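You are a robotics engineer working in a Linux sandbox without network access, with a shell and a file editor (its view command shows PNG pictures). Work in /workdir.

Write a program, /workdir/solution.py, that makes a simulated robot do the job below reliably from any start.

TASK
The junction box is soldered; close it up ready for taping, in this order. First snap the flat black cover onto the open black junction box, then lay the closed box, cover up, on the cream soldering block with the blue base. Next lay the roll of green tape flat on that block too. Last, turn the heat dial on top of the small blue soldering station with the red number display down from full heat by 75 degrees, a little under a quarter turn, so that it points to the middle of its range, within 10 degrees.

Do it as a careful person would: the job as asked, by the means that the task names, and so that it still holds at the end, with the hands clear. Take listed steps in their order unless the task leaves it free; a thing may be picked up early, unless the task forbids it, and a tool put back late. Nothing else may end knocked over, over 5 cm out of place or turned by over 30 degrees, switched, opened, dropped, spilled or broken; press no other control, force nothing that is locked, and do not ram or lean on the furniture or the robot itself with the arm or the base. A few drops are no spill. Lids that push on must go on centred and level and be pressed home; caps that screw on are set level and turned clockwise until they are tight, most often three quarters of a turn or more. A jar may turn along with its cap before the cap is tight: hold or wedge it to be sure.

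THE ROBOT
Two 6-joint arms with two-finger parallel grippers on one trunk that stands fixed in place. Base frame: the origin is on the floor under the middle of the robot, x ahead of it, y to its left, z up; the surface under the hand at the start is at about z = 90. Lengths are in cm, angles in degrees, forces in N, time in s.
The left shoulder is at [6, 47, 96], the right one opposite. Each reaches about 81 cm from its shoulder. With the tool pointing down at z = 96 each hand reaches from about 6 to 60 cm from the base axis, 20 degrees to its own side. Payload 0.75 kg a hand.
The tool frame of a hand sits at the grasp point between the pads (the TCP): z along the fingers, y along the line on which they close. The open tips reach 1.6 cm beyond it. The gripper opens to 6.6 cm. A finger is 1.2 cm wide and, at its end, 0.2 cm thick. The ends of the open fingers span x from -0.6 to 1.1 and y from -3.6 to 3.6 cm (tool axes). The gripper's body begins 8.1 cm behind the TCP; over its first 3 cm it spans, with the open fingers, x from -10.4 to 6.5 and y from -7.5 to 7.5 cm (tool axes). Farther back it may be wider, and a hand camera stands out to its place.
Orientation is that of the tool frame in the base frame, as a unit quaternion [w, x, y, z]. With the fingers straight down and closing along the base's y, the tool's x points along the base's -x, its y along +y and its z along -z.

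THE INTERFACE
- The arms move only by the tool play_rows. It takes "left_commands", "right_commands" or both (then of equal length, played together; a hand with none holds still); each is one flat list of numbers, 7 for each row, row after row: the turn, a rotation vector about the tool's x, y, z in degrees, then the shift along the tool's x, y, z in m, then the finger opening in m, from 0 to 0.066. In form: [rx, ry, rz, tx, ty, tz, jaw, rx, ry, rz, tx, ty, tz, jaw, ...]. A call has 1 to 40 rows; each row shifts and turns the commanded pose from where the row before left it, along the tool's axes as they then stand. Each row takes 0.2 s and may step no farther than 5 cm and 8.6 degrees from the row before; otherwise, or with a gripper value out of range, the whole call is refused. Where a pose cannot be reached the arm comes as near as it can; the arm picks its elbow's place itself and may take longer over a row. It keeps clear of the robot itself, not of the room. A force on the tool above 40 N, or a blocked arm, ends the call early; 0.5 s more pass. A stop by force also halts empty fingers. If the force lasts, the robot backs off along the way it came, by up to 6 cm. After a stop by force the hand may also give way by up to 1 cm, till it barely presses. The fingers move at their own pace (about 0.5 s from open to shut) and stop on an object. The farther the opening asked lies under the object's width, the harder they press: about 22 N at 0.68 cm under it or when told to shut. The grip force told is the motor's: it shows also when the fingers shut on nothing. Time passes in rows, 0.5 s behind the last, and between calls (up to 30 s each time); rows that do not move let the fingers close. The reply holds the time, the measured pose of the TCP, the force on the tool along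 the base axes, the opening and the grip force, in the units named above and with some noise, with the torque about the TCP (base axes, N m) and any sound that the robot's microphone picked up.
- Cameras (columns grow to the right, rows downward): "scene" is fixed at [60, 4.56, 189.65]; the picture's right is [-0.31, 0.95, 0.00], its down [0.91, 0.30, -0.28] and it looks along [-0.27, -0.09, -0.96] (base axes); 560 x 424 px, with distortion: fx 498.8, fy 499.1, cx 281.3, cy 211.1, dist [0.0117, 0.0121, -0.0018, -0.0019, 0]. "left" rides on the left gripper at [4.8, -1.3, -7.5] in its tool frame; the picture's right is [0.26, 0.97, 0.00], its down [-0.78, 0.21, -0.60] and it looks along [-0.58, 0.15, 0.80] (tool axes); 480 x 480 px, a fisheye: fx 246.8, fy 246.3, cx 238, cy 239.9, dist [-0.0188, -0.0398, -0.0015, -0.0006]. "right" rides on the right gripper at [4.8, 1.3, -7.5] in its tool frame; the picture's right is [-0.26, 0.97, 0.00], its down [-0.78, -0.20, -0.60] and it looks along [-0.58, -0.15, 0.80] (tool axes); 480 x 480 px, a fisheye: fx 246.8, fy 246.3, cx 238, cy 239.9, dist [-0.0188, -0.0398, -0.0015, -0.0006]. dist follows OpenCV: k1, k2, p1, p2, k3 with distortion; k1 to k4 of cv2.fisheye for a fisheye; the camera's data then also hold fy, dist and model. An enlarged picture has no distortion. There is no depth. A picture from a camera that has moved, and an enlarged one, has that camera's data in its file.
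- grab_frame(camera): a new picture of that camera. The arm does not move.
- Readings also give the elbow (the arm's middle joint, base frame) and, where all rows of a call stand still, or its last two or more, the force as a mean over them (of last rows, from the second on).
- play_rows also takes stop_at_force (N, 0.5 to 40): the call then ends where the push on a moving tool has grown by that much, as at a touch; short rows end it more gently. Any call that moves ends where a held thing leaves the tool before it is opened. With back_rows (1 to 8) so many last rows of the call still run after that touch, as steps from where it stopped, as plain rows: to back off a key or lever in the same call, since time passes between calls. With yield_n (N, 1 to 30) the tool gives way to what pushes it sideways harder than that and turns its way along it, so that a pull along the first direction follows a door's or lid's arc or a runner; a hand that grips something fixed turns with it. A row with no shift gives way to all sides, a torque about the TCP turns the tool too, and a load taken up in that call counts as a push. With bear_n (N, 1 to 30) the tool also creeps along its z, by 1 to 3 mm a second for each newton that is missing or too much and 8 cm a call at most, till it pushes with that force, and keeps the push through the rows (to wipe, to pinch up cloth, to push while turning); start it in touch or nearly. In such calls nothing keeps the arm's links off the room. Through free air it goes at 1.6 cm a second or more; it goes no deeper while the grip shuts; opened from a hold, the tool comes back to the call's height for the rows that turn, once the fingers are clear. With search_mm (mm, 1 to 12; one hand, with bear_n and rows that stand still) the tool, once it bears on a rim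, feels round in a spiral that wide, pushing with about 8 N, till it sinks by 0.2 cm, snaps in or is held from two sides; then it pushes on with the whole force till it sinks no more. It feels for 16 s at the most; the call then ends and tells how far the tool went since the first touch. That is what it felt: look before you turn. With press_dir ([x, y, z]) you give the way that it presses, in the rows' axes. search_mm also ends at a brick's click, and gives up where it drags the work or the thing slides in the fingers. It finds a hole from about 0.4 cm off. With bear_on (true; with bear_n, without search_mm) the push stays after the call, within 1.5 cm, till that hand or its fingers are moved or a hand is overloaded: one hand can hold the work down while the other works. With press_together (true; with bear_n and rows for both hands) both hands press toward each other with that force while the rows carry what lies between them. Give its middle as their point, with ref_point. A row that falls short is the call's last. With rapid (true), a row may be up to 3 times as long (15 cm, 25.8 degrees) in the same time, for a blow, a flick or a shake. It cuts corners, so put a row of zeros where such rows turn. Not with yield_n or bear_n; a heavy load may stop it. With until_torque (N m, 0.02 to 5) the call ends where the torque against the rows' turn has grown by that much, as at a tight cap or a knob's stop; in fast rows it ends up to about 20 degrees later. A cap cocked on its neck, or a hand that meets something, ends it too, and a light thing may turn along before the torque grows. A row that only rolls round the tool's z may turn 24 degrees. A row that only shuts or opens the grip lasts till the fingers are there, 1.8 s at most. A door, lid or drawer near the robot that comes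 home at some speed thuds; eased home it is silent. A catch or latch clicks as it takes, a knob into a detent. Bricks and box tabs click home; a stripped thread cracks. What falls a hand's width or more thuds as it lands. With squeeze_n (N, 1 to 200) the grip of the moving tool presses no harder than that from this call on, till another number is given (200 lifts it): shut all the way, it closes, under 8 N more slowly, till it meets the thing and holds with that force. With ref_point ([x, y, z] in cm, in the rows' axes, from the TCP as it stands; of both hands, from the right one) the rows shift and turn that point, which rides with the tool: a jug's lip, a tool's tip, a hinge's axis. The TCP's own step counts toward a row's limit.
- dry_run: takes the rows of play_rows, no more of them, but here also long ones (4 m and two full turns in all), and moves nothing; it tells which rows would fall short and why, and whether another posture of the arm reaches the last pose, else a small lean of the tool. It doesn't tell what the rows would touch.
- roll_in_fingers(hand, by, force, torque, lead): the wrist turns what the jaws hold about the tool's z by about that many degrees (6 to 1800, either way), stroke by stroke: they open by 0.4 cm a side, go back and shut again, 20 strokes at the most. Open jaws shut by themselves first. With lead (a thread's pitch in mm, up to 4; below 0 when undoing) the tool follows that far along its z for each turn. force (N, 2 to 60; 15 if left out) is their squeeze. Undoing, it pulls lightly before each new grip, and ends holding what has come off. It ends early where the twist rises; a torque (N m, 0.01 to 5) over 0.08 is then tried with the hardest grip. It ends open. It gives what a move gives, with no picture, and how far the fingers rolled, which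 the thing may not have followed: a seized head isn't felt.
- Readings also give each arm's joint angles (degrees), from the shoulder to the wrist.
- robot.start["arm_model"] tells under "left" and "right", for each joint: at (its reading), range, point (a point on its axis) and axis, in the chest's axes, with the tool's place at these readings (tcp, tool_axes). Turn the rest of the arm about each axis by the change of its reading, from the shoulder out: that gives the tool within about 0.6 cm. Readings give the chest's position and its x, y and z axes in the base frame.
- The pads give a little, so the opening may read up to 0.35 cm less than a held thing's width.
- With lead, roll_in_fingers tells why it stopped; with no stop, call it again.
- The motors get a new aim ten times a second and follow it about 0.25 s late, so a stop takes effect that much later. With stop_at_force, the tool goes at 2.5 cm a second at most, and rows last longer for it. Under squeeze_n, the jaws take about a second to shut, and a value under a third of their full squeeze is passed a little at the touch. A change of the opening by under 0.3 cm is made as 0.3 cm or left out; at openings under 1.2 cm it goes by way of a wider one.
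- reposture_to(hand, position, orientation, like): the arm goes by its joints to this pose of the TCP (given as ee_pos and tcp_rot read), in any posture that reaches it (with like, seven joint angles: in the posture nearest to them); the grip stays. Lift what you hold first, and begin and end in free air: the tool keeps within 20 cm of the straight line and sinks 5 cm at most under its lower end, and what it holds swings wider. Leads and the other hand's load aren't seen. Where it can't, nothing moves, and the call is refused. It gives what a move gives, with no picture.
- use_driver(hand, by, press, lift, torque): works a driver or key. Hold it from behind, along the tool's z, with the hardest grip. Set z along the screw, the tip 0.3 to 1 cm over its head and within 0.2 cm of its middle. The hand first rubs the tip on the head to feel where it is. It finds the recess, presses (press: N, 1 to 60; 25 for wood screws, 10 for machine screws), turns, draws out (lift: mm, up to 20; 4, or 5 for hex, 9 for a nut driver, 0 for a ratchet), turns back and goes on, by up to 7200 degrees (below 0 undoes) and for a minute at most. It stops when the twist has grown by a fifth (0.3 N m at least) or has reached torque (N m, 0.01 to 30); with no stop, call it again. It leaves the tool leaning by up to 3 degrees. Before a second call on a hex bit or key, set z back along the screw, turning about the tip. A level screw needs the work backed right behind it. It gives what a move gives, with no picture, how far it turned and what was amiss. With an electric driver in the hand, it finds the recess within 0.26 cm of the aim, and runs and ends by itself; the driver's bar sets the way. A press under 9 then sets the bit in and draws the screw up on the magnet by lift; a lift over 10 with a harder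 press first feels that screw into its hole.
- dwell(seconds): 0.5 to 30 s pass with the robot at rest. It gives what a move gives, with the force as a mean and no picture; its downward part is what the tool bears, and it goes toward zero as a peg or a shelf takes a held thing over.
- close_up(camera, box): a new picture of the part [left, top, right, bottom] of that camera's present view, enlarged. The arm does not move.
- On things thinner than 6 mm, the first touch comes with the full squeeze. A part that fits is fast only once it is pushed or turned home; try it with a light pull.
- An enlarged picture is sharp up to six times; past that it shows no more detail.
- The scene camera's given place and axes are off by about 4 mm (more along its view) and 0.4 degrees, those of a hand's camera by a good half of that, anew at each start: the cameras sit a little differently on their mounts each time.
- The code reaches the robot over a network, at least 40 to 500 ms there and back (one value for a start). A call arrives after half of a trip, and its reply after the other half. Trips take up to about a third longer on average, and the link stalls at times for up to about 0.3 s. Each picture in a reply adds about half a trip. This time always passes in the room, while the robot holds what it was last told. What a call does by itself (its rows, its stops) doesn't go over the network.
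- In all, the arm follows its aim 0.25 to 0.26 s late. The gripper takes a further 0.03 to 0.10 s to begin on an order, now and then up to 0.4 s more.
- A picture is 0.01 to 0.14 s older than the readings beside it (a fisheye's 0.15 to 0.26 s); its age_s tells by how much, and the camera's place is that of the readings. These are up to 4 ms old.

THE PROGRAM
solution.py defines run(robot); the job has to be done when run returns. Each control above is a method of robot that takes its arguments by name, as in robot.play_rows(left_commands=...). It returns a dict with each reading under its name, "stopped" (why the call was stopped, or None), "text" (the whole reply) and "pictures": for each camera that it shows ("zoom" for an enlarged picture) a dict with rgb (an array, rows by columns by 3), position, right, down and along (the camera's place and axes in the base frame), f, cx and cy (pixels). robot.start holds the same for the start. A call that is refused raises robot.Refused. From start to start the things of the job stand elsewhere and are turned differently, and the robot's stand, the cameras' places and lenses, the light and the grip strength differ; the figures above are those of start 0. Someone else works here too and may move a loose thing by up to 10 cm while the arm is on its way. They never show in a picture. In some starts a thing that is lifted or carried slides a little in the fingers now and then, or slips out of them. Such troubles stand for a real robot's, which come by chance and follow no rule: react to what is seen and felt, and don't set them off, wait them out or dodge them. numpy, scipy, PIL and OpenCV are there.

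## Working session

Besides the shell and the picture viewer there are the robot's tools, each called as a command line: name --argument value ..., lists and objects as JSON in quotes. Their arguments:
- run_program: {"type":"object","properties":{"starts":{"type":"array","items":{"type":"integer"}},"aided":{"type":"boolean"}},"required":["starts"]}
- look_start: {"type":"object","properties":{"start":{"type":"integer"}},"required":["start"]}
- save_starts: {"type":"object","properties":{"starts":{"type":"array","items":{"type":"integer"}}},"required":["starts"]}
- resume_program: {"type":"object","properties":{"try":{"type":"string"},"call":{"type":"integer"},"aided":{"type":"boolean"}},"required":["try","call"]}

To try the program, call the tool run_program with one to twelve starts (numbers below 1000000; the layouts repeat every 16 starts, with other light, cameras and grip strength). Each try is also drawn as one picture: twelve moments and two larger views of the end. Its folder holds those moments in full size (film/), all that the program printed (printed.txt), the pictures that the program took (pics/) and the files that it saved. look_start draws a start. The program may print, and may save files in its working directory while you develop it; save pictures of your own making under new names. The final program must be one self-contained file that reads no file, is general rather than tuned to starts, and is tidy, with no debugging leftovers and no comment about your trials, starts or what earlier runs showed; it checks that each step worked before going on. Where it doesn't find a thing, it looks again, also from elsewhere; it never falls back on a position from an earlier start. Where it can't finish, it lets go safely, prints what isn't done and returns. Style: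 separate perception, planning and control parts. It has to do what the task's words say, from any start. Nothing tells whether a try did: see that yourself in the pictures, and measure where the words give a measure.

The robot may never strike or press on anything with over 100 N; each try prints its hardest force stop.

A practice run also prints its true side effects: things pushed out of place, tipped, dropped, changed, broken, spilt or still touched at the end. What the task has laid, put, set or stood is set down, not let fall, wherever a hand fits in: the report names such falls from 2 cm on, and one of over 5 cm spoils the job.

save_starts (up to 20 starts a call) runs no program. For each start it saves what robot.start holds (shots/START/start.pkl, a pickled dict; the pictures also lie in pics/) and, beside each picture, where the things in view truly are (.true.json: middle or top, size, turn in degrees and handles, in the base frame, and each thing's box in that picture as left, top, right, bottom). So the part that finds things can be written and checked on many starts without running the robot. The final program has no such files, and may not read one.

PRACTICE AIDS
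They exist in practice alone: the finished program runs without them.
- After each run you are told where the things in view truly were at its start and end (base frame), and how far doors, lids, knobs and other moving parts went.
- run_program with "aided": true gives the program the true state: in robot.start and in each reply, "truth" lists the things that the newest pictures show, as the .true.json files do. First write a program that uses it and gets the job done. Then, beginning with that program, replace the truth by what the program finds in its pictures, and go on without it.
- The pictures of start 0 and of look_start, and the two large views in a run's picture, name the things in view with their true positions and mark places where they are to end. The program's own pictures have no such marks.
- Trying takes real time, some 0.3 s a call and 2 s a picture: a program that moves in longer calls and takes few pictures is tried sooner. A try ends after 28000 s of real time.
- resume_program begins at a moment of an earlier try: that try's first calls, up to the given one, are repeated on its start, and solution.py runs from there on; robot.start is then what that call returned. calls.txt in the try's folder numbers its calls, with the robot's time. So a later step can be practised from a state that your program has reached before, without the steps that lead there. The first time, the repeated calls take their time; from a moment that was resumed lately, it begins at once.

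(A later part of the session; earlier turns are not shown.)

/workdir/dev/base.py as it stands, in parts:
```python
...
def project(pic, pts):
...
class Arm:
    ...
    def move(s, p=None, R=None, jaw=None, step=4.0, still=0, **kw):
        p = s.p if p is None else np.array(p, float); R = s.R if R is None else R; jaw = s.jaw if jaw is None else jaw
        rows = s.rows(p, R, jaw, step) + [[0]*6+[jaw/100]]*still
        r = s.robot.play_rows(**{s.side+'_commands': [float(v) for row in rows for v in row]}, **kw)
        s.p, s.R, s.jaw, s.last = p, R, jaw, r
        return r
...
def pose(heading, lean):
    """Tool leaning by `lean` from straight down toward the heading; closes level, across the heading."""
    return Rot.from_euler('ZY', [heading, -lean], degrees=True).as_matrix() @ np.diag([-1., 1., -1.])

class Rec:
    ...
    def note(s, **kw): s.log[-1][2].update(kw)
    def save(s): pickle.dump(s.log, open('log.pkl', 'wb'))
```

```bash
cd /workdir; cat > dev/e3.py <<'EOF'
def run(robot):
    robot = Rec(robot)
    try: go(robot)
    finally: robot.save()
def go(robot):
    a = Arm(robot, 'left'); b = Arm(robot, 'right')
    T = {t['name']: t for t in robot.start['truth'] if 'centre' in t}
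    sc = robot.start['pictures']['scene']
    def zoom(p, h=36):
        u, v = project(sc, p)[0]
        return robot.close_up(camera='scene', box=[max(0,int(u-h)), max(0,int(v-h)), min(560,int(u+h)), min(424,int(v+h))])
    def mv(arm, *x, pic=True, **k):
        arm.move(*x, step=2.5, still=2, **k); robot.note(cmd_p=arm.p.copy(), cmd_R=arm.R.copy(), side=arm.side)
        if any('out of reach' in k for k in arm.last) or arm.last['stopped']: print('short', x[0], arm.last['stopped'])
        if pic: return robot.grab_frame(camera=arm.side)
    mv(b, [22, -40, 118], pic=False); mv(a, [22, 40, 118], pic=False)
    robot.grab_frame(camera='scene')
    for n in ['middle junction box', 'middle junction box lid', 'insulating tape', 'soldering heat dial']: zoom(T[n]['centre'])
    zoom(T['soldering block']['centre'], 80)
    mv(a, [32, 20, 110], pose(-45, 0))
    for p, h, l, j in [((32,4,100),-90,0,6.6), ((32,4,95),-90,0,5), ((32,4,95),-90,25,4), ((34,4,97),-60,25,2), ((40,1,96),-50,25,0), ((40,1,96),-110,30,6.6), ((40,2,97),-30,30,6.6), ((40,2,97),10,35,6.6),
                    ((38,10,98),-30,20,6.6), ((44,22,97),-30,0,6.6), ((44,22,97),-30,25,6.6), ((52,14,98),-35,30,6.6), ((54,14,98),-35,45,6.6), ((40,12,102),-90,30,6.6), ((36,8,97),-60,55,6.6)]:
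        r = mv(a, p, pose(h, l), j)
    pic = r['pictures']['left']
    for n in ['middle junction box', 'middle junction box lid']:
        u, v = project(pic, T[n]['centre'])[0]
        robot.close_up(camera='left', box=[int(u-80), max(0, int(v-80)), int(u+80), int(v+80)])
    mv(a, [32, 20, 112], pose(-45, 0), pic=False); mv(a, [22, 40, 118], pose(0, 0), pic=False)
    mv(b, [30, -10, 110], pose(45, 0))
    for p, h, l, j in [((32,0,98),90,20,6.6), ((32,4,95),90,25,5), ((38,0,98),55,30,2), ((40,0,100),15,35,0), ((45,-10,106),30,30,6.6), ((58,-20,106),25,40,6.6), ((64,-18,104),25,55,6.6), ((64,-18,104),0,60,6.6), ((66,-17,102),25,65,6.6)]:
        r = mv(b, p, pose(h, l), j)
    u, v = project(r['pictures']['right'], T['soldering heat dial']['centre'])[0]
    robot.close_up(camera='right', box=[int(u-90), max(0, int(v-90)), int(u+90), int(v+90)])
    zoom(T['soldering heat dial']['centre'])
    mv(b, None, None, 0.0)
    zoom(T['soldering heat dial']['centre'])
EOF
cat dev/base.py dev/e3.py > solution.py
```

```text
(no output)
```

run_program --starts '[0,16]' --aided true

```text
start 0: the program ran to its end; ended at 86 s after 69 calls; force stops 1, the hardest at 55 N; side effects: none; picture: runs/004_start0/film.png
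truly, at the start (base frame, cm): middle junction box middle [39.9, 0.6, 90.8], turned -167.0 degrees; soldering block top [57.5, 14.7, 92.0], turned -91.0 degrees; insulating tape middle [43.8, 25.3, 90.9], turned 168.0 degrees; soldering heat dial middle [68.0, -15.0, 98.5], turned to 75.0 degrees (shut -75.0, open 75.0); flux dish middle [32.0, 20.0, 91.4], turned -90.0 degrees; middle junction box lid middle [32.0, 4.0, 90.3], turned -90.0 degrees; soldering iron middle [48.8, -8.3, 95.0], turned -90.0 degrees; soldering iron cord middle [40.1, -17.2, 90.8]; soldering iron stand middle [50.8, -8.5, 93.6], turned -90.0 degrees; soldering block middle [57.5, 14.7, 91.0], turned -91.0 degrees; soldering tip cleaner middle [54.5, -1.5, 92.1], turned -90.0 degrees; test button middle [60.5, 37.5, 105.6], slid to -0.0 (shut 0.0, open 0.5); grey bench drawer middle [40.2, 15.0, 73.9], slid to 0.0 (shut 0.0, open 36.0)
truly, at the end (base frame, cm): middle junction box middle [39.9, 0.6, 90.8], turned -167.0 degrees; soldering block top [57.5, 14.7, 92.0], turned -91.0 degrees; insulating tape middle [43.8, 25.3, 90.9], turned 168.0 degrees; soldering heat dial middle [68.0, -15.0, 98.5], turned to 75.0 degrees (shut -75.0, open 75.0); flux dish middle [31.2, 22.9, 91.4], turned -87.0 degrees; soldering station middle [71.5, -15.0, 95.1], turned -90.0 degrees; middle junction box lid middle [32.0, 4.0, 90.3], turned -90.0 degrees; soldering iron stand middle [50.8, -8.5, 93.6], turned -90.0 degrees; soldering iron middle [48.8, -8.3, 95.0], turned -90.0 degrees; soldering tip cleaner middle [54.5, -1.5, 92.1], turned -90.0 degrees; soldering block middle [57.5, 14.7, 91.0], turned -91.0 degrees; soldering iron cord middle [40.1, -17.2, 90.8]; soldering station cord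 middle [87.1, -0.5, 91.0]; air valve lever middle [96.5, -22.2, 98.8], turned to 90.0 degrees (shut 0.0, open 90.0); test button middle [60.5, 37.5, 105.6], slid to -0.0 (shut 0.0, open 0.5); soldering station plug middle [95.3, 5.0, 98.5], turned -90.0 degrees
truly, parts that move: soldering heat dial turns from -75 (shut) to 75 (open) degrees: 75 at the start, 75 to 75 on the way, 75 at the end; test button slides from 0 (shut) to 5 (open) mm: -0 at the start, -0 to -0 on the way, -0 at the end; grey bench drawer slides from 0 (shut) to 360 (open) mm: 0 at the start, 0 to 0 on the way, 0 at the end; cell tester drawer slides from 0 (shut) to 165 (open) mm: 0 at the start, 0 to 0 on the way, 0 at the end; cell tester power switch turns from 8 (shut) to -8 (open) degrees: 8 at the start, 8 to 8 on the way, 8 at the end; cell tester probe bars slides from 0 (shut) to 16 (open) mm: -0 at the start, -0 to -0 on the way, -0 at the end; air valve lever turns from 0 (shut) to 90 (open) degrees: 90 at the start, 90 to 90 on the way, 90 at the end
short [32, 20, 112] None
short [22, 40, 118] stopped in row 8 (left hand): the force on the tool passed its limit at 55 N (the readings are from after the stop); the commanded pose is now the measured one

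start 16: the program ran to its end; ended at 103 s after 69 calls; force stops 1, the hardest at 46 N; side effects: flux dish is still touched; picture: runs/004_start16/film.png
truly, at the start (base frame, cm): middle junction box middle [39.9, 0.6, 90.8], turned -167.0 degrees; soldering block top [57.5, 14.7, 92.0], turned -91.0 degrees; insulating tape middle [43.8, 25.3, 90.9], turned 168.0 degrees; soldering heat dial middle [68.0, -15.0, 98.5], turned to 75.0 degrees (shut -75.0, open 75.0); flux dish middle [32.0, 20.0, 91.4], turned -90.0 degrees; middle junction box lid middle [32.0, 4.0, 90.3], turned -90.0 degrees; soldering iron cord middle [40.1, -17.2, 90.8]; soldering iron middle [48.7, -8.3, 95.0], turned -90.0 degrees; soldering iron stand middle [50.7, -8.5, 93.6], turned -90.0 degrees; soldering block middle [57.5, 14.7, 91.0], turned -91.0 degrees; soldering tip cleaner middle [54.5, -1.5, 92.1], turned -90.0 degrees; test button middle [60.5, 37.5, 105.6], slid to -0.0 (shut 0.0, open 0.5); grey bench drawer middle [40.2, 15.0, 73.9], slid to 0.0 (shut 0.0, open 36.0)
truly, at the end (base frame, cm): middle junction box middle [39.9, 0.6, 90.8], turned -167.0 degrees; soldering block top [57.5, 14.7, 92.0], turned -91.0 degrees; insulating tape middle [43.8, 25.3, 90.9], turned 168.0 degrees; soldering heat dial middle [68.0, -15.0, 98.5], turned to 75.0 degrees (shut -75.0, open 75.0); flux dish middle [31.1, 22.6, 91.4], turned -86.0 degrees; soldering station middle [71.5, -15.0, 95.1], turned -90.0 degrees; middle junction box lid middle [32.0, 4.0, 90.3], turned -90.0 degrees; soldering iron stand middle [50.7, -8.5, 93.6], turned -90.0 degrees; soldering iron middle [48.7, -8.3, 95.0], turned -90.0 degrees; soldering tip cleaner middle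 [54.5, -1.5, 92.1], turned -90.0 degrees; soldering block middle [57.5, 14.7, 91.0], turned -91.0 degrees; soldering iron cord middle [40.1, -17.2, 90.8]; soldering station cord middle [87.1, -0.5, 91.0]; air valve lever middle [96.5, -22.3, 98.8], turned to 90.0 degrees (shut 0.0, open 90.0); soldering station plug middle [95.3, 5.0, 98.5], turned -90.0 degrees; cell tester drawer middle [60.2, 47.5, 93.1], slid to 0.0 (shut 0.0, open 16.5)
truly, parts that move: soldering heat dial turns from -75 (shut) to 75 (open) degrees: 75 at the start, 75 to 75 on the way, 75 at the end; test button slides from 0 (shut) to 5 (open) mm: -0 at the start, -0 to -0 on the way, -0 at the end; grey bench drawer slides from 0 (shut) to 360 (open) mm: 0 at the start, 0 to 0 on the way, 0 at the end; cell tester drawer slides from 0 (shut) to 165 (open) mm: 0 at the start, 0 to 0 on the way, 0 at the end; cell tester power switch turns from 8 (shut) to -8 (open) degrees: 8 at the start, 8 to 8 on the way, 8 at the end; cell tester probe bars slides from 0 (shut) to 16 (open) mm: -0 at the start, -0 to -0 on the way, -0 at the end; air valve lever turns from 0 (shut) to 90 (open) degrees: 90 at the start, 90 to 90 on the way, 90 at the end
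short [32, 20, 112] None
short [22, 40, 118] stopped in row 8 (left hand): the force on the tool passed its limit at 46 N (the readings are from after the stop); the commanded pose is now the measured one
```

```bash
cd /workdir; python3 -c "
import pickle,cv2,numpy as np
L=pickle.load(open('runs/004_start0/log.pkl','rb'))
for i,(n,kw,r) in enumerate(L):
    if 'cmd_p' in r:
        s=r['side']; print(i,s,r['cmd_p'],r[s+'_ee_pos'],r[s+'_joint angles'],r[s+'_force'],[ (k,v) for k,v in r.items() if 'reach' in k or 'sound' in k])
P=[(i,list(r['pictures'].values())[0]['rgb'][:,:,::-1]) for i,(n,kw,r) in enumerate(L) if n in('close_up','grab_frame')]
d=dict(P); print([i for i,_ in P])
g=lambda i: cv2.resize(d[i],(int(d[i].shape[1]*480/d[i].shape[0]),480))
a=np.hstack([g(40),g(41),g(42)]); b=np.hstack([g(65),g(66),g(69)[:,:480]])
im=np.vstack([a,b]); im=(255*(im/255.)**0.6).astype(np.uint8)
cv2.imwrite('view/a.png',im)
"
```

```text
1 right [ 22. -40. 118.] [22.18, -40.41, 117.87] [21.7, -29.5, 0.0, 94.3, 0.5, 115.4, 21.8] [5.6, 3.9, 5.6] []
2 left [ 22.  40. 118.] [22.12, 40.02, 117.81] [23.4, -29.3, 0.0, 94.2, 0.0, 115.5, 23.4] [6.9, -4.5, 6.9] []
9 left [ 32.  20. 110.] [31.79, 20.07, 110.19] [46.2, 3.2, 0.0, 78.1, 0.1, 98.6, 1.5] [-8.7, 10.9, -7.4] []
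11 left [ 32.   4. 100.] [32.0, 4.34, 100.32] [58.6, 29.4, 0.0, 58.5, 0.0, 91.9, -31.1] [-10.1, 17.9, -5.6] []
13 left [32.  4. 95.] [32.12, 3.89, 95.68] [58.9, 30.3, 0.0, 65.8, -0.2, 83.0, -31.1] [2.1, -1.9, 6.4] []
15 left [32.  4. 95.] [31.95, 3.97, 93.84] [53.2, 19.2, 0.0, 90.8, 18.2, 52.4, -45.7] [10.8, -15.5, -0.8] []
17 left [34.  4. 97.] [34.04, 4.25, 95.49] [56.2, 17.3, 0.0, 90.2, 1.8, 49.3, -4.7] [1.0, -0.1, -7.7] []
19 left [40.  1. 96.] [39.97, 0.94, 96.47] [54.2, 27.6, 0.0, 72.6, -2.0, 54.6, 4.5] [-12.1, 15.9, -4.5] []
21 left [40.  1. 96.] [39.92, 1.07, 96.26] [44.5, 35.6, 0.0, 60.9, 28.3, 72.0, -71.7] [-16.7, 15.4, -3.4] []
23 left [40.  2. 97.] [40.02, 2.27, 96.2] [57.4, 25.2, 0.0, 78.3, -17.2, 51.3, 35.0] [-2.8, 8.1, -5.4] []
25 left [40.  2. 97.] [40.07, 2.2, 97.22] [64.1, 35.3, 0.0, 61.3, -34.7, 75.4, 80.7] [-8.6, 18.9, -4.1] []
27 left [38. 10. 98.] [38.05, 9.77, 96.85] [52.3, 16.1, 0.0, 88.3, -8.8, 58.4, 25.8] [9.9, -15.5, 0.8] []
29 left [44. 22. 97.] [43.92, 22.06, 97.4] [33.2, 19.4, 0.0, 80.1, 0.3, 79.9, 3.2] [-13.7, 7.2, -4.0] []
31 left [44. 22. 97.] [44.14, 21.89, 96.29] [33.8, 6.9, 0.0, 103.6, -1.5, 45.8, 4.8] [14.3, -8.6, 0.8] []
33 left [52. 14. 98.] [52.01, 14.29, 98.14] [35.5, 22.5, 0.0, 79.1, -0.2, 48.2, 1.0] [-14.6, 9.9, -3.4] []
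35 left [54. 14. 98.] [54.11, 13.88, 96.27] [34.3, 21.9, 0.0, 89.2, 1.7, 25.6, -1.6] [13.7, -10.6, -2.9] []
37 left [ 40.  12. 102.] [40.17, 12.1, 100.57] [36.1, 14.4, 0.0, 86.2, 26.4, 64.5, -61.6] [-0.6, 0.8, -8.0] []
39 left [36.  8. 97.] [36.28, 7.68, 96.63] [48.6, 5.7, 0.0, 119.0, 82.9, 9.5, -89.4] [8.1, -7.4, -1.3] []
43 left [ 32.  20. 112.] [36.09, 8.09, 96.42] [48.7, 5.2, 0.0, 119.1, 69.7, 9.4, -75.7] [7.2, -8.3, -5.2] [('left hand out of reach, approached as far as the arm can', "row 1 (row 1: the arm can't take that pose from this posture; short by 2.1 cm and 6.0 degrees)")]
44 left [ 22.  40. 118.] [35.11, 16.36, 94.24] [37.1, -1.1, 0.0, 138.2, 125.3, 25.1, -120.3] [-4.5, 3.8, -0.5] []
45 right [ 30. -10. 110.] [30.29, -10.63, 110.21] [56.2, 16.9, 0.0, 59.2, 0.1, 103.3, 11.7] [-9.4, -15.8, -10.4] []
47 right [32.  0. 98.] [32.21, -0.34, 98.66] [56.7, 24.2, 0.0, 72.7, 11.7, 66.1, -36.4] [-0.3, 1.3, 5.0] []
49 right [32.  4. 95.] [32.19, 3.34, 95.41] [58.1, 29.6, 0.0, 71.1, 14.7, 58.8, -37.3] [-8.7, -15.6, -1.3] []
51 right [38.  0. 98.] [37.92, -0.29, 96.43] [55.7, 24.6, 0.0, 78.4, -0.2, 48.8, 0.6] [11.2, 18.3, 0.5] []
53 right [ 40.   0. 100.] [40.07, -0.49, 100.25] [62.1, 27.9, 0.0, 68.2, -28.4, 61.3, 56.0] [-7.7, -18.9, -4.0] []
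55 right [ 45. -10. 106.] [45.25, -9.87, 104.58] [46.4, 17.5, 0.0, 73.9, -9.2, 60.9, 18.9] [13.8, 14.6, 2.3] []
57 right [ 58. -20. 106.] [57.7, -20.47, 105.89] [27.6, 19.2, 0.0, 72.7, -1.7, 48.8, 3.8] [-16.2, -7.2, -3.9] []
59 right [ 64. -18. 104.] [63.9, -18.45, 103.96] [26.5, 26.4, 0.0, 72.5, -1.5, 26.7, 2.6] [-15.6, -7.2, -2.0] []
61 right [ 64. -18. 104.] [63.94, -18.51, 103.9] [34.8, 29.7, 0.0, 70.1, -52.1, 38.0, 65.4] [-15.1, -12.0, -2.2] []
63 right [ 66. -17. 102.] [65.95, -17.25, 102.31] [26.9, 29.7, 0.0, 76.6, -11.0, 8.8, 12.5] [0.0, 2.8, 5.7] []
67 right [ 66. -17. 102.] [65.99, -17.41, 102.09] [26.8, 29.7, 0.0, 77.0, -11.9, 8.3, 13.3] [2.3, 1.4, 4.9] []
[3, 4, 5, 6, 7, 8, 10, 12, 14, 16, 18, 20, 22, 24, 26, 28, 30, 32, 34, 36, 38, 40, 41, 42, 46, 48, 50, 52, 54, 56, 58, 60, 62, 64, 65, 66, 68, 69]Traceback (most recent call last):
  File "<string>", line 11, in <module>
    im=np.vstack([a,b]); im=(255*(im/255.)**0.6).astype(np.uint8)
    return _nx.concatenate(arrs, 0, dtype=dtype, casting=casting)
           ~~~~~~~~~~~~~~~^^^^^^^^^^^^^^^^^^^^^^^^^^^^^^^^^^^^^^^
ValueError: all the input array dimensions except for the concatenation axis must match exactly, but along dimension 1, the array at index 0 has size 1440 and the array at index 1 has size 1600
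```

View /workdir/view/a.png

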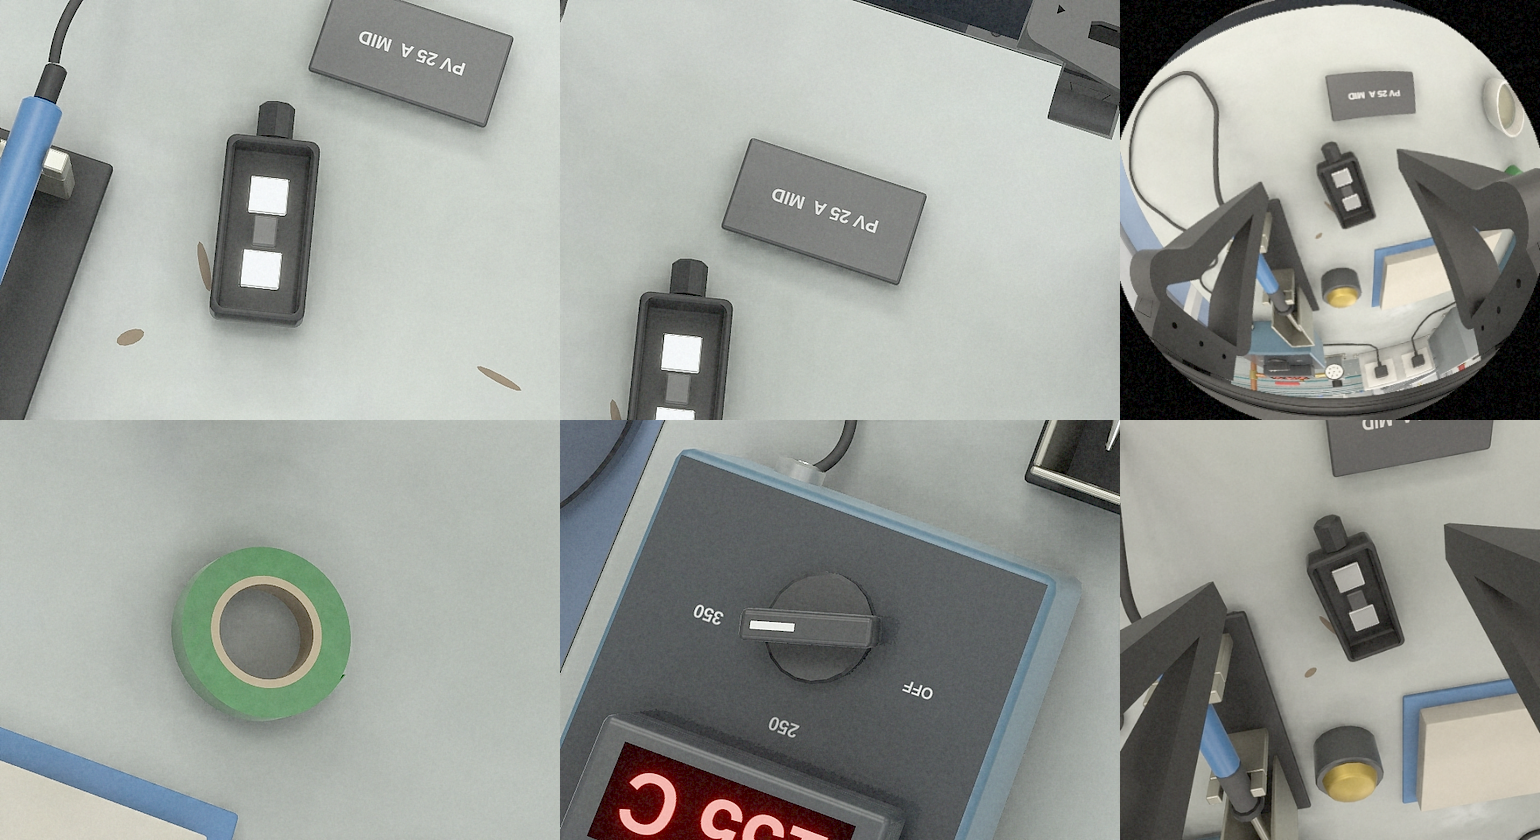

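```bash
cd /workdir; cat > dev/mont.py <<'EOF'
import pickle,cv2,numpy as np,sys
def montage(ims,cols=3,h=480,gamma=0.6,out='view/a.png',labels=None):
    ims=[cv2.resize(i,(int(i.shape[1]*h/i.shape[0]),h),interpolation=cv2.INTER_AREA if i.shape[0]>h else cv2.INTER_CUBIC) for i in ims]
    ims=[(255*(i/255.)**gamma).astype(np.uint8) for i in ims]
    if labels:
        for i,l in zip(ims,labels): cv2.putText(i,str(l),(5,20),0,0.6,(0,0,255),2)
    rows=[np.hstack(ims[k:k+cols]) for k in range(0,len(ims),cols)]
    W=max(r.shape[1] for r in rows)
    cv2.imwrite(out,np.vstack([np.pad(r,((0,0),(0,W-r.shape[1]),(0,0))) for r in rows]))
def pic_of(e): return list(e[2]['pictures'].values())[0]
if __name__=='__main__':
    L=pickle.load(open(sys.argv[1]+'/log.pkl','rb'))
    ids=[int(x) for x in sys.argv[4:]]
    montage([pic_of(L[i])['rgb'][:,:,::-1] for i in ids],int(sys.argv[2]),int(sys.argv[3]),labels=ids)
EOF
python3 dev/mont.py runs/004_start0 3 480 40 41 42 64 65 68
```

```text
(no output)
```

View /workdir/view/a.png

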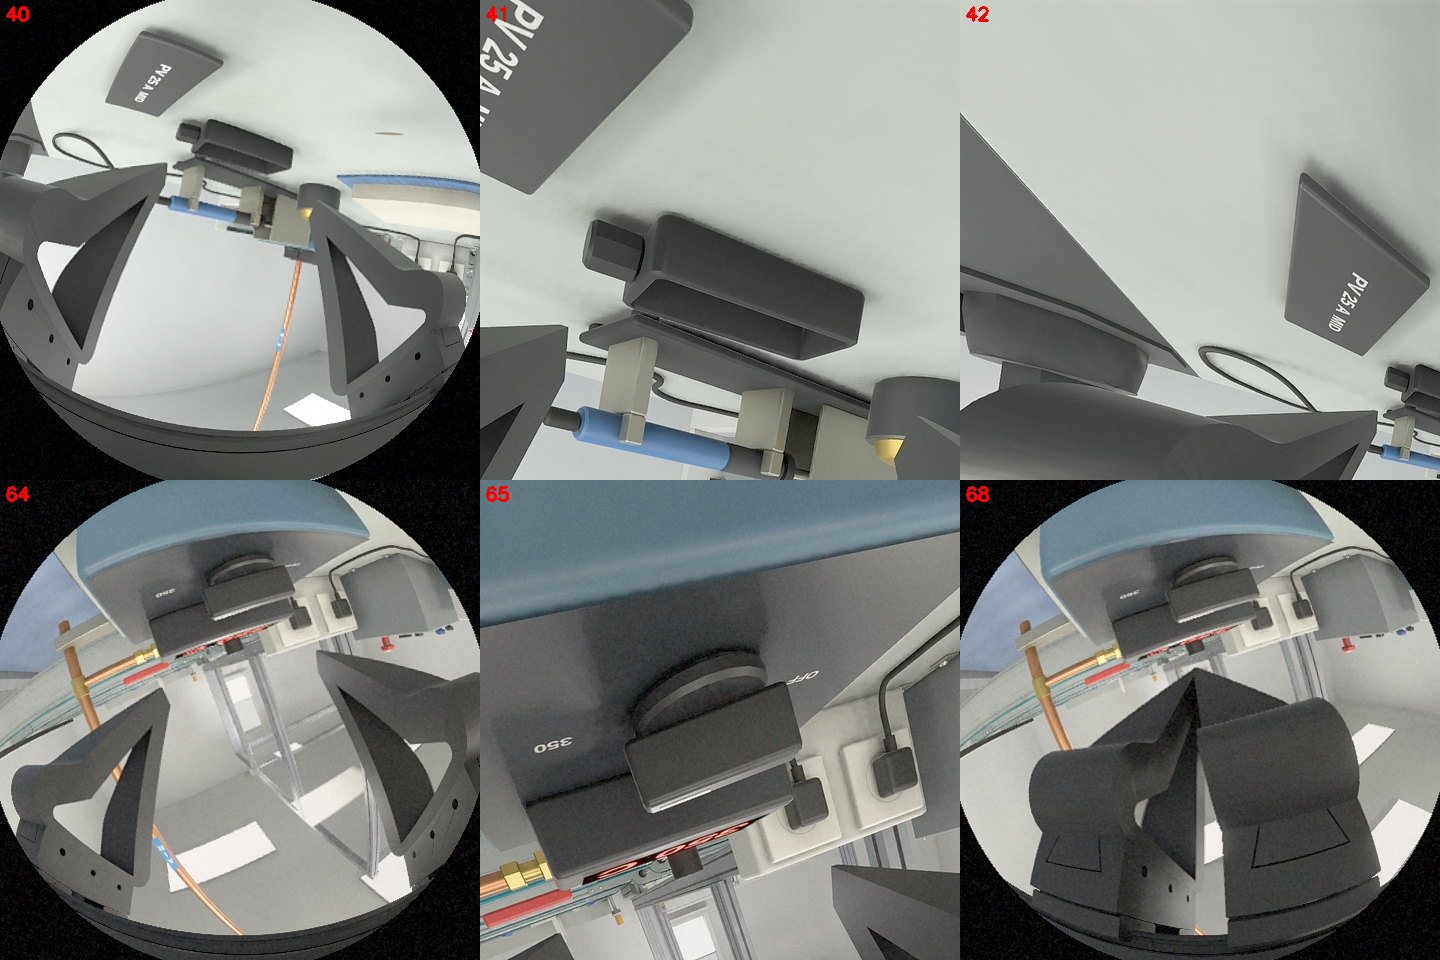

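```bash
cd /workdir; mkdir -p src; cat > src/p1_geometry.py <<'EOF'
import cv2
import numpy as np
from scipy.spatial.transform import Rotation

# ======================================================================================
# Geometry. Lengths are in cm, angles in degrees, poses are 4 x 4 matrices.
# ======================================================================================

UP = np.array([0.0, 0.0, 1.0])


def unit(v):
    v = np.asarray(v, float)
    return v / np.maximum(np.linalg.norm(v, axis=-1, keepdims=True), 1e-12)


def wrap(angle, period=360.0):
    return (angle + period / 2) % period - period / 2


def toward(heading):
    return np.array([np.cos(np.radians(heading)), np.sin(np.radians(heading)), 0.0])


def heading_of(v):
    return float(np.degrees(np.arctan2(v[1], v[0])))


def turn(rotvec):
    return cv2.Rodrigues(np.radians(np.asarray(rotvec, float)))[0]


def turn_vector(matrix):
    return np.degrees(Rotation.from_matrix(matrix).as_rotvec())


def frame(position=(0, 0, 0), axes=np.eye(3)):
    pose = np.eye(4)
    pose[:3, :3], pose[:3, 3] = axes, position
    return pose


def upright(position, heading):
    return frame(position, turn(UP * heading))


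def inverse(pose):
    return frame(-pose[:3, :3].T @ pose[:3, 3], pose[:3, :3].T)


def apply(pose, points):
    return np.asarray(points, float) @ pose[:3, :3].T + pose[:3, 3]


def shifted(pose, shift):
    return frame(pose[:3, 3] + shift, pose[:3, :3])


def nudged(pose, change):
    """The pose after a shift and a turn (six numbers) along its own axes."""
    return pose @ frame(change[:3], turn(change[3:]))


def tilt_of(pose):
    return float(np.degrees(np.arccos(np.clip(pose[2, 2], -1, 1))))


EOF
cat > dev/fit0.py <<'EOF'
import sys,pickle,json; sys.path.insert(0,'dev'); sys.path.insert(0,'src')
from p1_geometry import *
from mont import *
np.set_printoptions(precision=2,suppress=True,linewidth=200)

class View:
    def __init__(self, picture):
        self.rgb = picture["rgb"]
        self.focal = np.array([picture["f"], picture.get("fy", picture["f"])])
        self.centre = np.array([picture["cx"], picture["cy"]])
        self.dist = picture.get("dist")
        self.fisheye = picture.get("model") == "fisheye"
        axes = np.array([picture["right"], picture["down"], picture["along"]]).T
        self.pose = frame(picture["position"], Rotation.from_matrix(axes).as_matrix())
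        r, g, b = np.log(cv2.GaussianBlur(self.rgb.astype(np.float32), (0, 0), 0.6) + 25).transpose(2, 0, 1)
        self.maps = {"dark": -(r + g + b) / 3, "green": 2*(g - (r + b) / 2), "blue": b - r, "cream": r - b}
    def pixels(self, points):
        x, y, z = np.moveaxis(points, -1, 0)
        if self.fisheye:
            r = np.hypot(x, y) + 1e-9
            t = np.minimum(np.arctan2(r, z), 1.35)
            scale = t * np.polyval([*self.dist[::-1], 1], t * t) / r
            x, y = x * scale, y * scale
        else:
            z = np.maximum(z, 1e-3)
            x, y = x / z, y / z
            if self.dist is not None:
                k1, k2, p1, p2, k3 = self.dist
                r2 = x * x + y * y
                k = np.polyval([k3, k2, k1, 1], r2)
                x, y = (x * k + 2 * p1 * x * y + p2 * (r2 + 2 * x * x),
                        y * k + p1 * (r2 + 2 * y * y) + 2 * p2 * x * y)
        return np.stack([x, y], -1) * self.focal + self.centre
    def holds(self, px, margin=3):
        h, w = self.rgb.shape[:2]
        ok = (px[..., 0] > margin) & (px[..., 0] < w - 1 - margin) & (px[..., 1] > margin) & (px[..., 1] < h - 1 - margin)
        if self.fisheye: ok &= np.linalg.norm((px - self.centre), axis=-1) < 0.97*self.focal[0] - margin
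        return ok
    def sample(self, name, px):
        px = px.astype(np.float32)
        return cv2.remap(self.maps[name], px[..., 0], px[..., 1], cv2.INTER_LINEAR, borderMode=cv2.BORDER_REPLICATE)

def slab(length, width, low, high, corner=0.0, bevel=0.0):
    ring = []
    for k, (sx, sy) in enumerate([(1, 1), (-1, 1), (-1, -1), (1, -1)]):
        for a in ((0, 45, 90) if corner > bevel else (45,)):
            c = max(corner, bevel)
            ring.append(np.array([sx * (length / 2 - c), sy * (width / 2 - c), 0]) + (c - bevel) * toward(90 * k + a))
    return np.array([p + UP * z for p in ring for z in (low + bevel, high - bevel)])
def drum(radius, low, high, n=36):
    return np.array([radius * toward(a) + UP * z for a in np.arange(n) * 360 / n for z in (low, high)])

def rim_planes(corners):
    """corners in camera frame -> hull index order and outward normals"""
    rays = unit(corners); mid = unit(rays.mean(0))
    for _ in range(20):
        k = np.argmin(rays @ mid)
        if rays[k] @ mid > 0.1: break
        mid = unit(mid + 0.15 * rays[k])
    a = unit(np.cross(mid, [0.3, 0.9, 0.1])); b = np.cross(mid, a)
    flat = np.stack([rays @ a, rays @ b], 1) / np.maximum(rays @ mid, 0.02)[:, None]
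    order = cv2.convexHull((flat*1000).astype(np.float32), returnPoints=False).ravel()
    normals = unit(np.cross(rays[order], rays[np.roll(order, -1)]))
    if (normals @ rays.mean(0)).sum() > 0: normals = -normals
    return order, normals

def outline(view, rel, pts, bevel, spacing):
    c = apply(rel, pts)
    order, normals = rim_planes(c)
    a, b = c[order], c[np.roll(order, -1)]
    ang = np.linalg.norm(unit(a) - unit(b), axis=1) * view.focal[0]
    cum = np.r_[0, np.cumsum(ang)]
    s = np.arange(spacing / 2, cum[-1], spacing)
    k = np.searchsorted(cum, s) - 1
    t = ((s - cum[k]) / ang[k])
    da, db = np.linalg.norm(a[k], axis=1), np.linalg.norm(b[k], axis=1)
    t = (t * da / (t * da + (1 - t) * db))[:, None]
    X = a[k] * (1 - t) + b[k] * t + bevel * normals[k]
    return X, normals[k], normals

def shapes(P):
    g = drum(P['gr'], P['bl']/2-0.3, P['bl']/2 + P['gl'], 12)[:, [2, 1, 0]] + [0, 0, P['gz']]
    return {
     'box': [(slab(P['bl'], P['bw'], P['b0'], P['bh'], P['bc'], P['bb']), P['bb'], 'dark'), (g, 0, 'dark')],
     'lid': [(slab(P['ll'], P['lw'], P['l0'], P['lh'], 0, P['lb']), P['lb'], 'dark')],
     'tape': [(drum(P['tr'], 0, P['th']), 0, 'green')],
     'block': [(slab(23, 15, 0, P['kh'], 0, P['kb']), P['kb'], 'blue'), (slab(20, 12, P['kh']-P['kc'], 2.0, 0, P['kc']), P['kc'], 'cream')]}
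P0 = dict(bl=7.0, bw=3.6, b0=0.0, bh=1.7, bc=0.3, bb=0.1, gr=0.65, gl=1.5, gz=0.85, ll=7.3, lw=3.9, l0=0.4, lh=0.7, lb=0.08, tr=3.1, th=1.9, kh=0.8, kb=0.1, kc=0.1)

def fingers(gap):
    out = []
    for s in (1, -1):
        out.append(np.array([[x, s*(gap/2+y), z] for z, xs, ys in [(1.6, (-0.7, 0.7), (0, 0.3)), (-6.5, (-1.5, 2.3), (0, 3.6))] for x in xs for y in ys]))
    return out

def samples(view, cam, poses, S, blockers=(), spacing=5, margin=4):
    """-> list of (name, part, X_obj, px, normal_px, kind)"""
    ic = inverse(cam); parts = []
    for n, T in poses.items():
        for j, (pts, bev, kind) in enumerate(S[n]):
            rel = ic @ T
            if unit(rel[:3, 3])[2] < 0.1: continue
            X, N, planes = outline(view, rel, pts, bev, spacing)
            parts.append((n, j, X, N, planes, kind, rel, bev))
    out = []
    for n, j, X, N, planes, kind, rel, bev in parts:
        px = view.pixels(X); ok = view.holds(px, margin); r = unit(X)
        for n2, j2, X2, N2, pl2, k2, rel2, b2 in parts:
            if (n2, j2) == (n, j) or (n2 == n and kind == 'cream'): continue
            if n2 != n and k2 != kind and np.linalg.norm(rel2[:3, 3]) > np.linalg.norm(rel[:3, 3]): continue
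            ok &= (r @ pl2.T).max(1) > margin / view.focal[0] + b2/np.linalg.norm(rel2[:3, 3])
        if kind == 'cream':
            pl2 = [p[4] for p in parts if p[0] == n and p[1] == 0][0]
            ok &= (r @ pl2.T).max(1) < -2 / view.focal[0]
        for pl2 in blockers: ok &= (r @ pl2.T).max(1) > 0.05
        npx = unit(view.pixels(X + 0.01 * N) - px)
        if ok.any(): out.append((n, j, apply(inverse(rel), X[ok]), px[ok], npx[ok], kind))
    return out

def search(view, px, npx, kind, reach):
    s = np.arange(-reach - 2, reach + 2.01, 0.5)
    tang = npx[:, ::-1] * [1, -1]
    prof = sum(view.sample(kind, px[:, None] + npx[:, None] * s[None, :, None] + k*tang[:, None]) for k in (-1, 0, 1)) / 3
    g = prof[:, :-4] - prof[:, 4:]; s = s[2:-2]
    k = np.argmax(g[:, 1:-1] * np.exp(-0.5 * (s[1:-1] / (reach+1)) ** 2), 1) + 1
    i = np.arange(len(px)); a, b, c = g[i, k-1], g[i, k], g[i, k+1]
    off = s[k] + 0.5 * np.clip(0.5 * (a - c) / np.minimum(a - 2 * b + c, -1e-6), -1, 1)
    return off, b

def coarse(view, cam, poses, S, blockers, span=8):
    sm = samples(view, cam, poses, S, blockers, 6)
    best = cam
    for span, step, w in ((span, 1.5, 6), (1.5, 0.75, 3)):
        g = np.arange(-span, span + 0.01, step)
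        rv = np.array(np.meshgrid(g, g, g[::2] if w == 6 else g)).reshape(3, -1).T
        Rs = Rotation.from_rotvec(rv, degrees=True).as_matrix()
        sc = np.zeros(len(rv))
        for n, j, X, px, npx, kind in sm:
            c = apply(inverse(best) @ poses[n], X)
            p = view.pixels(c[None] @ Rs)
            sc += (np.clip(view.sample(kind, p - w*npx) - view.sample(kind, p + w*npx), -0.6, 0.6) * view.holds(p, w)).sum(1)
        best = best @ frame((0, 0, 0), Rs[np.argmax(sc)])
    return best

def fit(view, cam, poses, S, cam_sd, obj_sd, blockers=(), reaches=(12, 8, 5, 3, 2, 2)):
    names = list(poses)
    sd = np.concatenate([cam_sd] + [obj_sd[n] for n in names]).astype(float)
    x = np.zeros(len(sd))
    def unpack(x): return nudged(cam, x[:6]), {n: nudged(poses[n], x[6+6*i:12+6*i]) for i, n in enumerate(names)}
    free = np.nonzero(sd)[0]
    for reach in reaches:
        c, ps = unpack(x)
        sm = samples(view, c, ps, S, blockers)
        found = [search(view, px, npx, kind, reach) for n, j, X, px, npx, kind in sm]
        def pred(x):
            c, ps = unpack(x); ic = inverse(c)
            return np.concatenate([((view.pixels(apply(ic @ ps[n], X)) - px) * npx).sum(1) for n, j, X, px, npx, kind in sm])
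        off = np.concatenate([f[0] for f in found]); st = np.concatenate([f[1] for f in found])
        J = np.stack([pred(x + 1e-3*np.eye(len(x))[k]) / 1e-3 for k in free], 1)
        d = np.zeros(len(free)); scale = max(0.5, reach / 4)
        for it in range(6):
            r = off - J @ d
            w = np.clip((st - 0.05) / 0.15, 0, 1) / (1 + (r / (scale*(3 if it==0 else 1))) ** 2) / scale**2
            H = J.T @ (w[:, None] * J) + np.diag(sd[free] ** -2.)
            d = np.linalg.solve(H, J.T @ (w * off) - x[free] / sd[free] ** 2)
        x[free] += d
    r = off - J @ d
    good = (np.abs(r) < 1.2) & (st > 0.1)
    k = 0; info = {}; edges = []
    for (n, j, X, px, npx, kind), f in zip(sm, found):
        g = good[k:k+len(X)]; k += len(X); info[n, j] = (int(g.sum()), len(X)); edges.append((n, j, (px + npx * f[0][:, None]), g))
    c, ps = unpack(x)
    return c, ps, info, edges, np.sqrt(np.diag(np.linalg.inv(H)))[:6], np.sqrt(np.mean(r[good]**2))

def draw(view, edges, extra=()):
    im = cv2.resize(view.rgb[:, :, ::-1], None, fx=2, fy=2, interpolation=cv2.INTER_CUBIC)
    for n, j, px, g in edges:
        for p, k in zip(px, g): cv2.circle(im, (int(round(p[0]*2+.5)), int(round(p[1]*2+.5))), 2, (0, 255, 0) if k else (0, 0, 255), -1)
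    for p in extra: cv2.circle(im, (int(round(p[0]*2+.5)), int(round(p[1]*2+.5))), 2, (255, 0, 255), -1)
    return im
def tool_of(r, side):
    q = r[side+'_tcp_rot']; return frame(r[side+'_ee_pos'], Rotation.from_quat([*q[1:], q[0]]).as_matrix())
def true_poses(truth):
    T = {t['name']: t for t in truth if 'centre' in t}; out = {}
    for k, n in dict(box='middle junction box', lid='middle junction box lid', tape='insulating tape', block='soldering block').items():
        if n in T:
            t = T[n]; out[k] = upright(np.array([*t['centre'][:2], t['foot_top_z'][0]]) - (0.75*toward(t['yaw']) if k == 'box' else 0), t['yaw'])
    return out
EOF
cat > dev/a3.py <<'EOF'
from fit0 import *
def process(run, P, verbose=True):
    L=pickle.load(open(run+'/log.pkl','rb')); S=shapes(P)
    tp=true_poses(L[0][2]['truth']); poses=dict(tp); ims=[]; obs=[]; rows=[]
    for i,n in ((4,'box'),(5,'lid'),(6,'tape'),(8,'block')):
        v=View(pic_of(L[i]))
        c,ps,info,edges,sd,rms=fit(v,v.pose,{n:tp[n]},S,[0]*6,{n:[2,2,0,0,0,5]},reaches=(30,20,12,8,5,3,2,2))
        if verbose: print(n,ps[n][:3,3]-tp[n][:3,3],wrap(heading_of(ps[n][:3,0])-heading_of(tp[n][:3,0])),info,rms)
        obs.append((v,c,ps,edges))
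    for i,(n,kw,r) in enumerate(L):
        if n!='grab_frame' or kw['camera']=='scene': continue
        side=kw['camera']; v=View(pic_of(L[i])); tool=tool_of(L[i-1][2],side); gap=L[i-1][2][side+'_finger_gap']
        mount=inverse(tool)@v.pose
        F=[apply(inverse(mount),f) for f in fingers(gap)]
        bl=[rim_planes(f)[1] for f in F]
        if i>56: continue
        c=coarse(v,v.pose,poses,S,bl)
        c,ps,info,edges,sd,rms=fit(v,c,poses,S,[1.5]*3+[6]*3,{n:[.05,.05,0,0,0,.4] for n in poses},bl)
        tt=c@inverse(mount)
        dp,dr=tt[:3,3]-tool[:3,3],turn_vector(tt[:3,:3]@tool[:3,:3].T)
        rows.append((side,np.array(L[i-1][2][side+'_joint angles']),tool,tt,sd))
        if verbose: print(i,side[0],tool[:3,3],'dp',dp,'dr',dr,'tool dr',tool[:3,:3].T@dr,'sd',sd[:3].max().round(2),sd[3:].max().round(2),sum(a for a,b in info.values()),sum(b for a,b in info.values()),round(rms,2))
        ims.append(draw(v,edges,np.vstack([v.pixels(outline(v,np.eye(4),f,0,8)[0]) for f in F]))); obs.append((v,c,ps,edges))
    return ims,obs,rows
if __name__=='__main__':
    for run in ('runs/004_start16','runs/004_start0'):
        ims,obs,rows=process(run,P0)
    montage([ims[k] for k in (0,2,4,5,9,11)],3,560)
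EOF
python3 dev/a3.py
```

```text
box [0.81 0.3  0.  ] -0.4152113986452264 {('box', 0): (100, 112), ('box', 1): (6, 21)} 0.44986941777632783
lid [0.91 0.29 0.  ] 0.1281435221728202 {('lid', 0): (106, 125)} 0.6517132688116303
tape [0.89 0.27 0.  ] 2.599721668680388 {('tape', 0): (113, 120)} 0.2898044774427353
block [0.96 0.29 0.  ] -0.33002293524299375 {('block', 0): (125, 197), ('block', 1): (0, 180)} 0.08641839241839121
10 l [ 31.73  20.6  110.11] dp [-1.27 -0.68  0.19] dr [ 0.36 -4.26  0.47] tool dr [-3.25 -2.78 -0.47] sd 0.33 0.52 49 83 0.26
12 l [ 32.15   4.16 100.16] dp [-0.21 -0.03  0.36] dr [-1.72 -1.69 -1.23] tool dr [-1.67 -1.75  1.22] sd 0.11 0.29 116 151 0.3
14 l [32.07  4.08 95.8 ] dp [-0.17 -0.17  0.34] dr [-1.19 -1.41 -1.56] tool dr [-1.39 -1.21  1.57] sd 0.08 0.28 112 135 0.28
16 l [31.89  4.05 93.82] dp [-0.15  0.03  0.3 ] dr [-0.32 -1.66 -0.54] tool dr [-1.31 -0.31  1.17] sd 0.08 0.23 106 115 0.28
18 l [34.02  4.32 95.49] dp [-0.44 -0.14  0.44] dr [-0.46 -1.3  -0.89] tool dr [-0.48 -1.05  1.17] sd 0.08 0.28 107 130 0.23
20 l [39.64  1.12 96.24] dp [-0.48 -0.01  0.57] dr [-1.42 -1.01 -1.89] tool dr [ 0.92 -1.74  1.65] sd 0.07 0.25 138 172 0.32
22 l [39.8   1.16 96.08] dp [-0.41  0.25  0.11] dr [-2.11 -4.88  2.28] tool dr [-5.74 -0.32  0.67] sd 0.08 0.35 124 133 0.41
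24 l [40.09  2.22 96.51] dp [-0.74 -0.18  0.67] dr [-1.36 -0.79 -2.06] tool dr [ 1.7  -1.38  1.4 ] sd 0.07 0.3 129 154 0.29
26 l [39.96  2.2  97.07] dp [-0.91 -0.7   0.42] dr [-1.   -1.23 -2.  ] tool dr [ 2.13 -1.04  0.95] sd 0.05 0.13 145 175 0.47
28 l [38.04  9.73 96.88] dp [-0.5  -0.24  0.37] dr [-0.72 -1.34 -1.7 ] tool dr [ 0.51 -1.54  1.61] sd 0.06 0.19 135 195 0.38
30 l [43.47 21.78 96.96] dp [-0.64 -0.    0.21] dr [-0.41 -5.09 -1.47] tool dr [-2.17 -4.61  1.51] sd 0.11 0.37 88 119 0.25
32 l [43.93 22.   96.11] dp [-0.49 -0.19  0.35] dr [ 0.73 -1.87 -1.  ] tool dr [-1.04 -1.25  1.55] sd 0.1 0.36 114 144 0.28
34 l [51.71 14.27 98.24] dp [-3.82  0.97  3.63] dr [ 5.52 -9.79  3.94] tool dr [-10.72  -4.91   1.66] sd 0.3 0.82 100 163 0.37
36 l [53.9  13.83 96.48] dp [-3.08 -1.89  3.09] dr [-0.06 -8.32 -1.09] tool dr [-2.67 -6.84  4.05] sd 0.52 2.58 78 87 0.09
38 l [ 40.04  12.16 100.63] dp [-0.79  0.59  0.31] dr [-0.35 -4.34  1.71] tool dr [-4.62 -0.43  0.6 ] sd 0.19 0.41 72 128 0.57
40 l [36.06  8.05 96.38] dp [-0.64  0.22  0.12] dr [ 3.81 -1.67  1.68] tool dr [-3.34  2.45  1.73] sd 0.08 0.28 99 172 0.52
46 r [ 29.8  -10.17 110.03] dp [-1.83  1.27  1.72] dr [ 4.25 -0.15 -2.71] tool dr [-2.91 -3.09  2.72] sd 0.22 0.32 77 108 0.44
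48 r [31.88 -0.02 98.58] dp [-0.79  0.46  1.66] dr [ 5.01  0.97 -4.12] tool dr [ 0.51 -4.97  4.24] sd 0.07 0.15 134 164 0.38
50 r [31.98  3.5  95.24] dp [-0.53  0.32  1.57] dr [ 5.18  1.61 -4.03] tool dr [ 0.15 -5.17  4.35] sd 0.05 0.13 163 183 0.3
52 r [37.96 -0.06 96.16] dp [-0.96  0.26  1.55] dr [ 6.12  0.43 -3.7 ] tool dr [-1.67 -4.8   5.06] sd 0.06 0.23 121 125 0.34
54 r [ 40.03  -0.28 100.21] dp [-1.54  0.77  0.84] dr [ 5.74  1.89 -0.98] tool dr [-4.38  0.37  4.26] sd 0.07 0.22 140 174 0.42
56 r [ 45.1   -9.63 104.57] dp [-1.2   0.21  2.14] dr [ 5.12  0.14 -1.91] tool dr [-3.05 -2.44  3.83] sd 0.12 0.22 87 134 0.47
box [ 0.13 -0.68  0.  ] -0.7784954705333575 {('box', 0): (89, 108), ('box', 1): (5, 21)} 0.41158615645996227
lid [ 0.23 -0.65  0.  ] -0.4254944974293835 {('lid', 0): (122, 122)} 0.41585300045560813
tape [ 0.38 -0.72  0.  ] 3.736574667794173 {('tape', 0): (107, 115)} 0.33956487474329833
block [ 0.32 -0.92  0.  ] -0.6714060838681917 {('block', 0): (172, 216), ('block', 1): (0, 186)} 0.5178474980627693
10 l [ 31.79  20.07 110.19] dp [-1.03 -0.62 -0.21] dr [-0.77 -5.43 -0.3 ] tool dr [-3.27 -4.4   0.31] sd 0.3 0.48 56 86 0.37
12 l [ 32.     4.34 100.32] dp [-0.26 -0.47  0.41] dr [-2.18 -1.96 -1.18] tool dr [-1.94 -2.19  1.18] sd 0.11 0.3 123 149 0.29
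14 l [32.12  3.89 95.68] dp [-0.24 -0.61  0.43] dr [-1.66 -1.59 -1.52] tool dr [-1.57 -1.68  1.53] sd 0.09 0.29 119 134 0.26
16 l [31.95  3.97 93.84] dp [-0.22 -0.34  0.54] dr [-1.07 -2.01 -0.53] tool dr [-1.63 -1.06  1.31] sd 0.07 0.23 113 122 0.21
18 l [34.04  4.25 95.49] dp [-0.28 -0.47  0.68] dr [-1.08 -1.98 -0.86] tool dr [-0.74 -1.92  1.25] sd 0.07 0.23 128 154 0.19
20 l [39.97  0.94 96.47] dp [-0.25 -0.42  0.81] dr [-1.7  -1.62 -1.71] tool dr [ 0.58 -2.35  1.62] sd 0.07 0.29 136 172 0.26
22 l [39.92  1.07 96.26] dp [-0.59 -0.07  0.39] dr [-2.24 -4.72  1.89] tool dr [-5.45 -0.49  0.96] sd 0.08 0.38 124 131 0.4
24 l [40.02  2.27 96.2 ] dp [-0.45 -0.52  0.88] dr [-1.35 -1.7  -1.84] tool dr [ 1.17 -2.16  1.44] sd 0.07 0.3 128 152 0.25
26 l [40.07  2.2  97.22] dp [-0.5  -0.77  0.69] dr [-0.76 -2.37 -2.2 ] tool dr [ 2.22 -2.19  1.14] sd 0.06 0.16 137 176 0.38
28 l [38.05  9.77 96.85] dp [-0.19 -0.52  0.65] dr [-1.02 -2.17 -1.69] tool dr [ 0.37 -2.4   1.65] sd 0.05 0.16 150 198 0.29
30 l [43.92 22.06 97.4 ] dp [-0.69  0.4   0.81] dr [-7.12 -5.93 -6.99] tool dr [ 3.29 -8.65  6.99] sd 0.19 0.8 77 143 0.47
32 l [44.14 21.89 96.29] dp [-0.07 -0.42  0.62] dr [ 0.21 -2.33 -0.93] tool dr [-0.85 -1.91  1.41] sd 0.07 0.29 120 154 0.22
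34 l [52.01 14.29 98.14] dp [-4.72  1.42  2.89] dr [  1.82 -19.73   0.98] tool dr [-11.4  -15.22   5.62] sd 0.24 0.71 105 153 0.23
36 l [54.11 13.88 96.27] dp [-3.21 -1.26  3.28] dr [  0.28 -13.07  -0.55] tool dr [ -5.15 -10.57   5.74] sd 0.41 2.0 77 84 0.09
38 l [ 40.17  12.1  100.57] dp [-0.45  0.25  0.53] dr [-0.97 -3.28  0.99] tool dr [-3.33 -1.02  0.74] sd 0.16 0.35 85 130 0.38
40 l [36.28  7.68 96.63] dp [-0.5   0.43  0.36] dr [ 1.04 -2.03  0.38] tool dr [-1.63 -0.11  1.64] sd 0.08 0.27 134 170 0.36
46 r [ 30.29 -10.63 110.21] dp [-1.    0.49  1.31] dr [ 5.45  1.03 -2.1 ] tool dr [-4.59 -3.09  2.13] sd 0.23 0.36 71 100 0.32
48 r [32.21 -0.34 98.66] dp [-0.44  0.8   1.19] dr [ 4.91  1.16 -3.66] tool dr [ 0.18 -4.88  3.88] sd 0.07 0.15 147 168 0.4
50 r [32.19  3.34 95.41] dp [-0.24  0.73  1.13] dr [ 5.07  1.41 -3.9 ] tool dr [ 0.34 -5.05  4.16] sd 0.05 0.13 171 191 0.29
52 r [37.92 -0.29 96.43] dp [-0.42  0.5   1.11] dr [ 5.93  0.26 -3.55] tool dr [-1.5  -4.73  4.82] sd 0.06 0.22 125 128 0.34
54 r [ 40.07  -0.49 100.25] dp [-1.23  0.66  0.28] dr [ 5.37 -0.55 -0.99] tool dr [-3.57 -1.93  3.7 ] sd 0.07 0.2 133 175 0.36
56 r [ 45.25  -9.87 104.58] dp [-0.78  0.17  1.68] dr [ 4.93 -0.2  -1.95] tool dr [-2.7  -2.63  3.73] sd 0.12 0.22 92 129 0.35
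```

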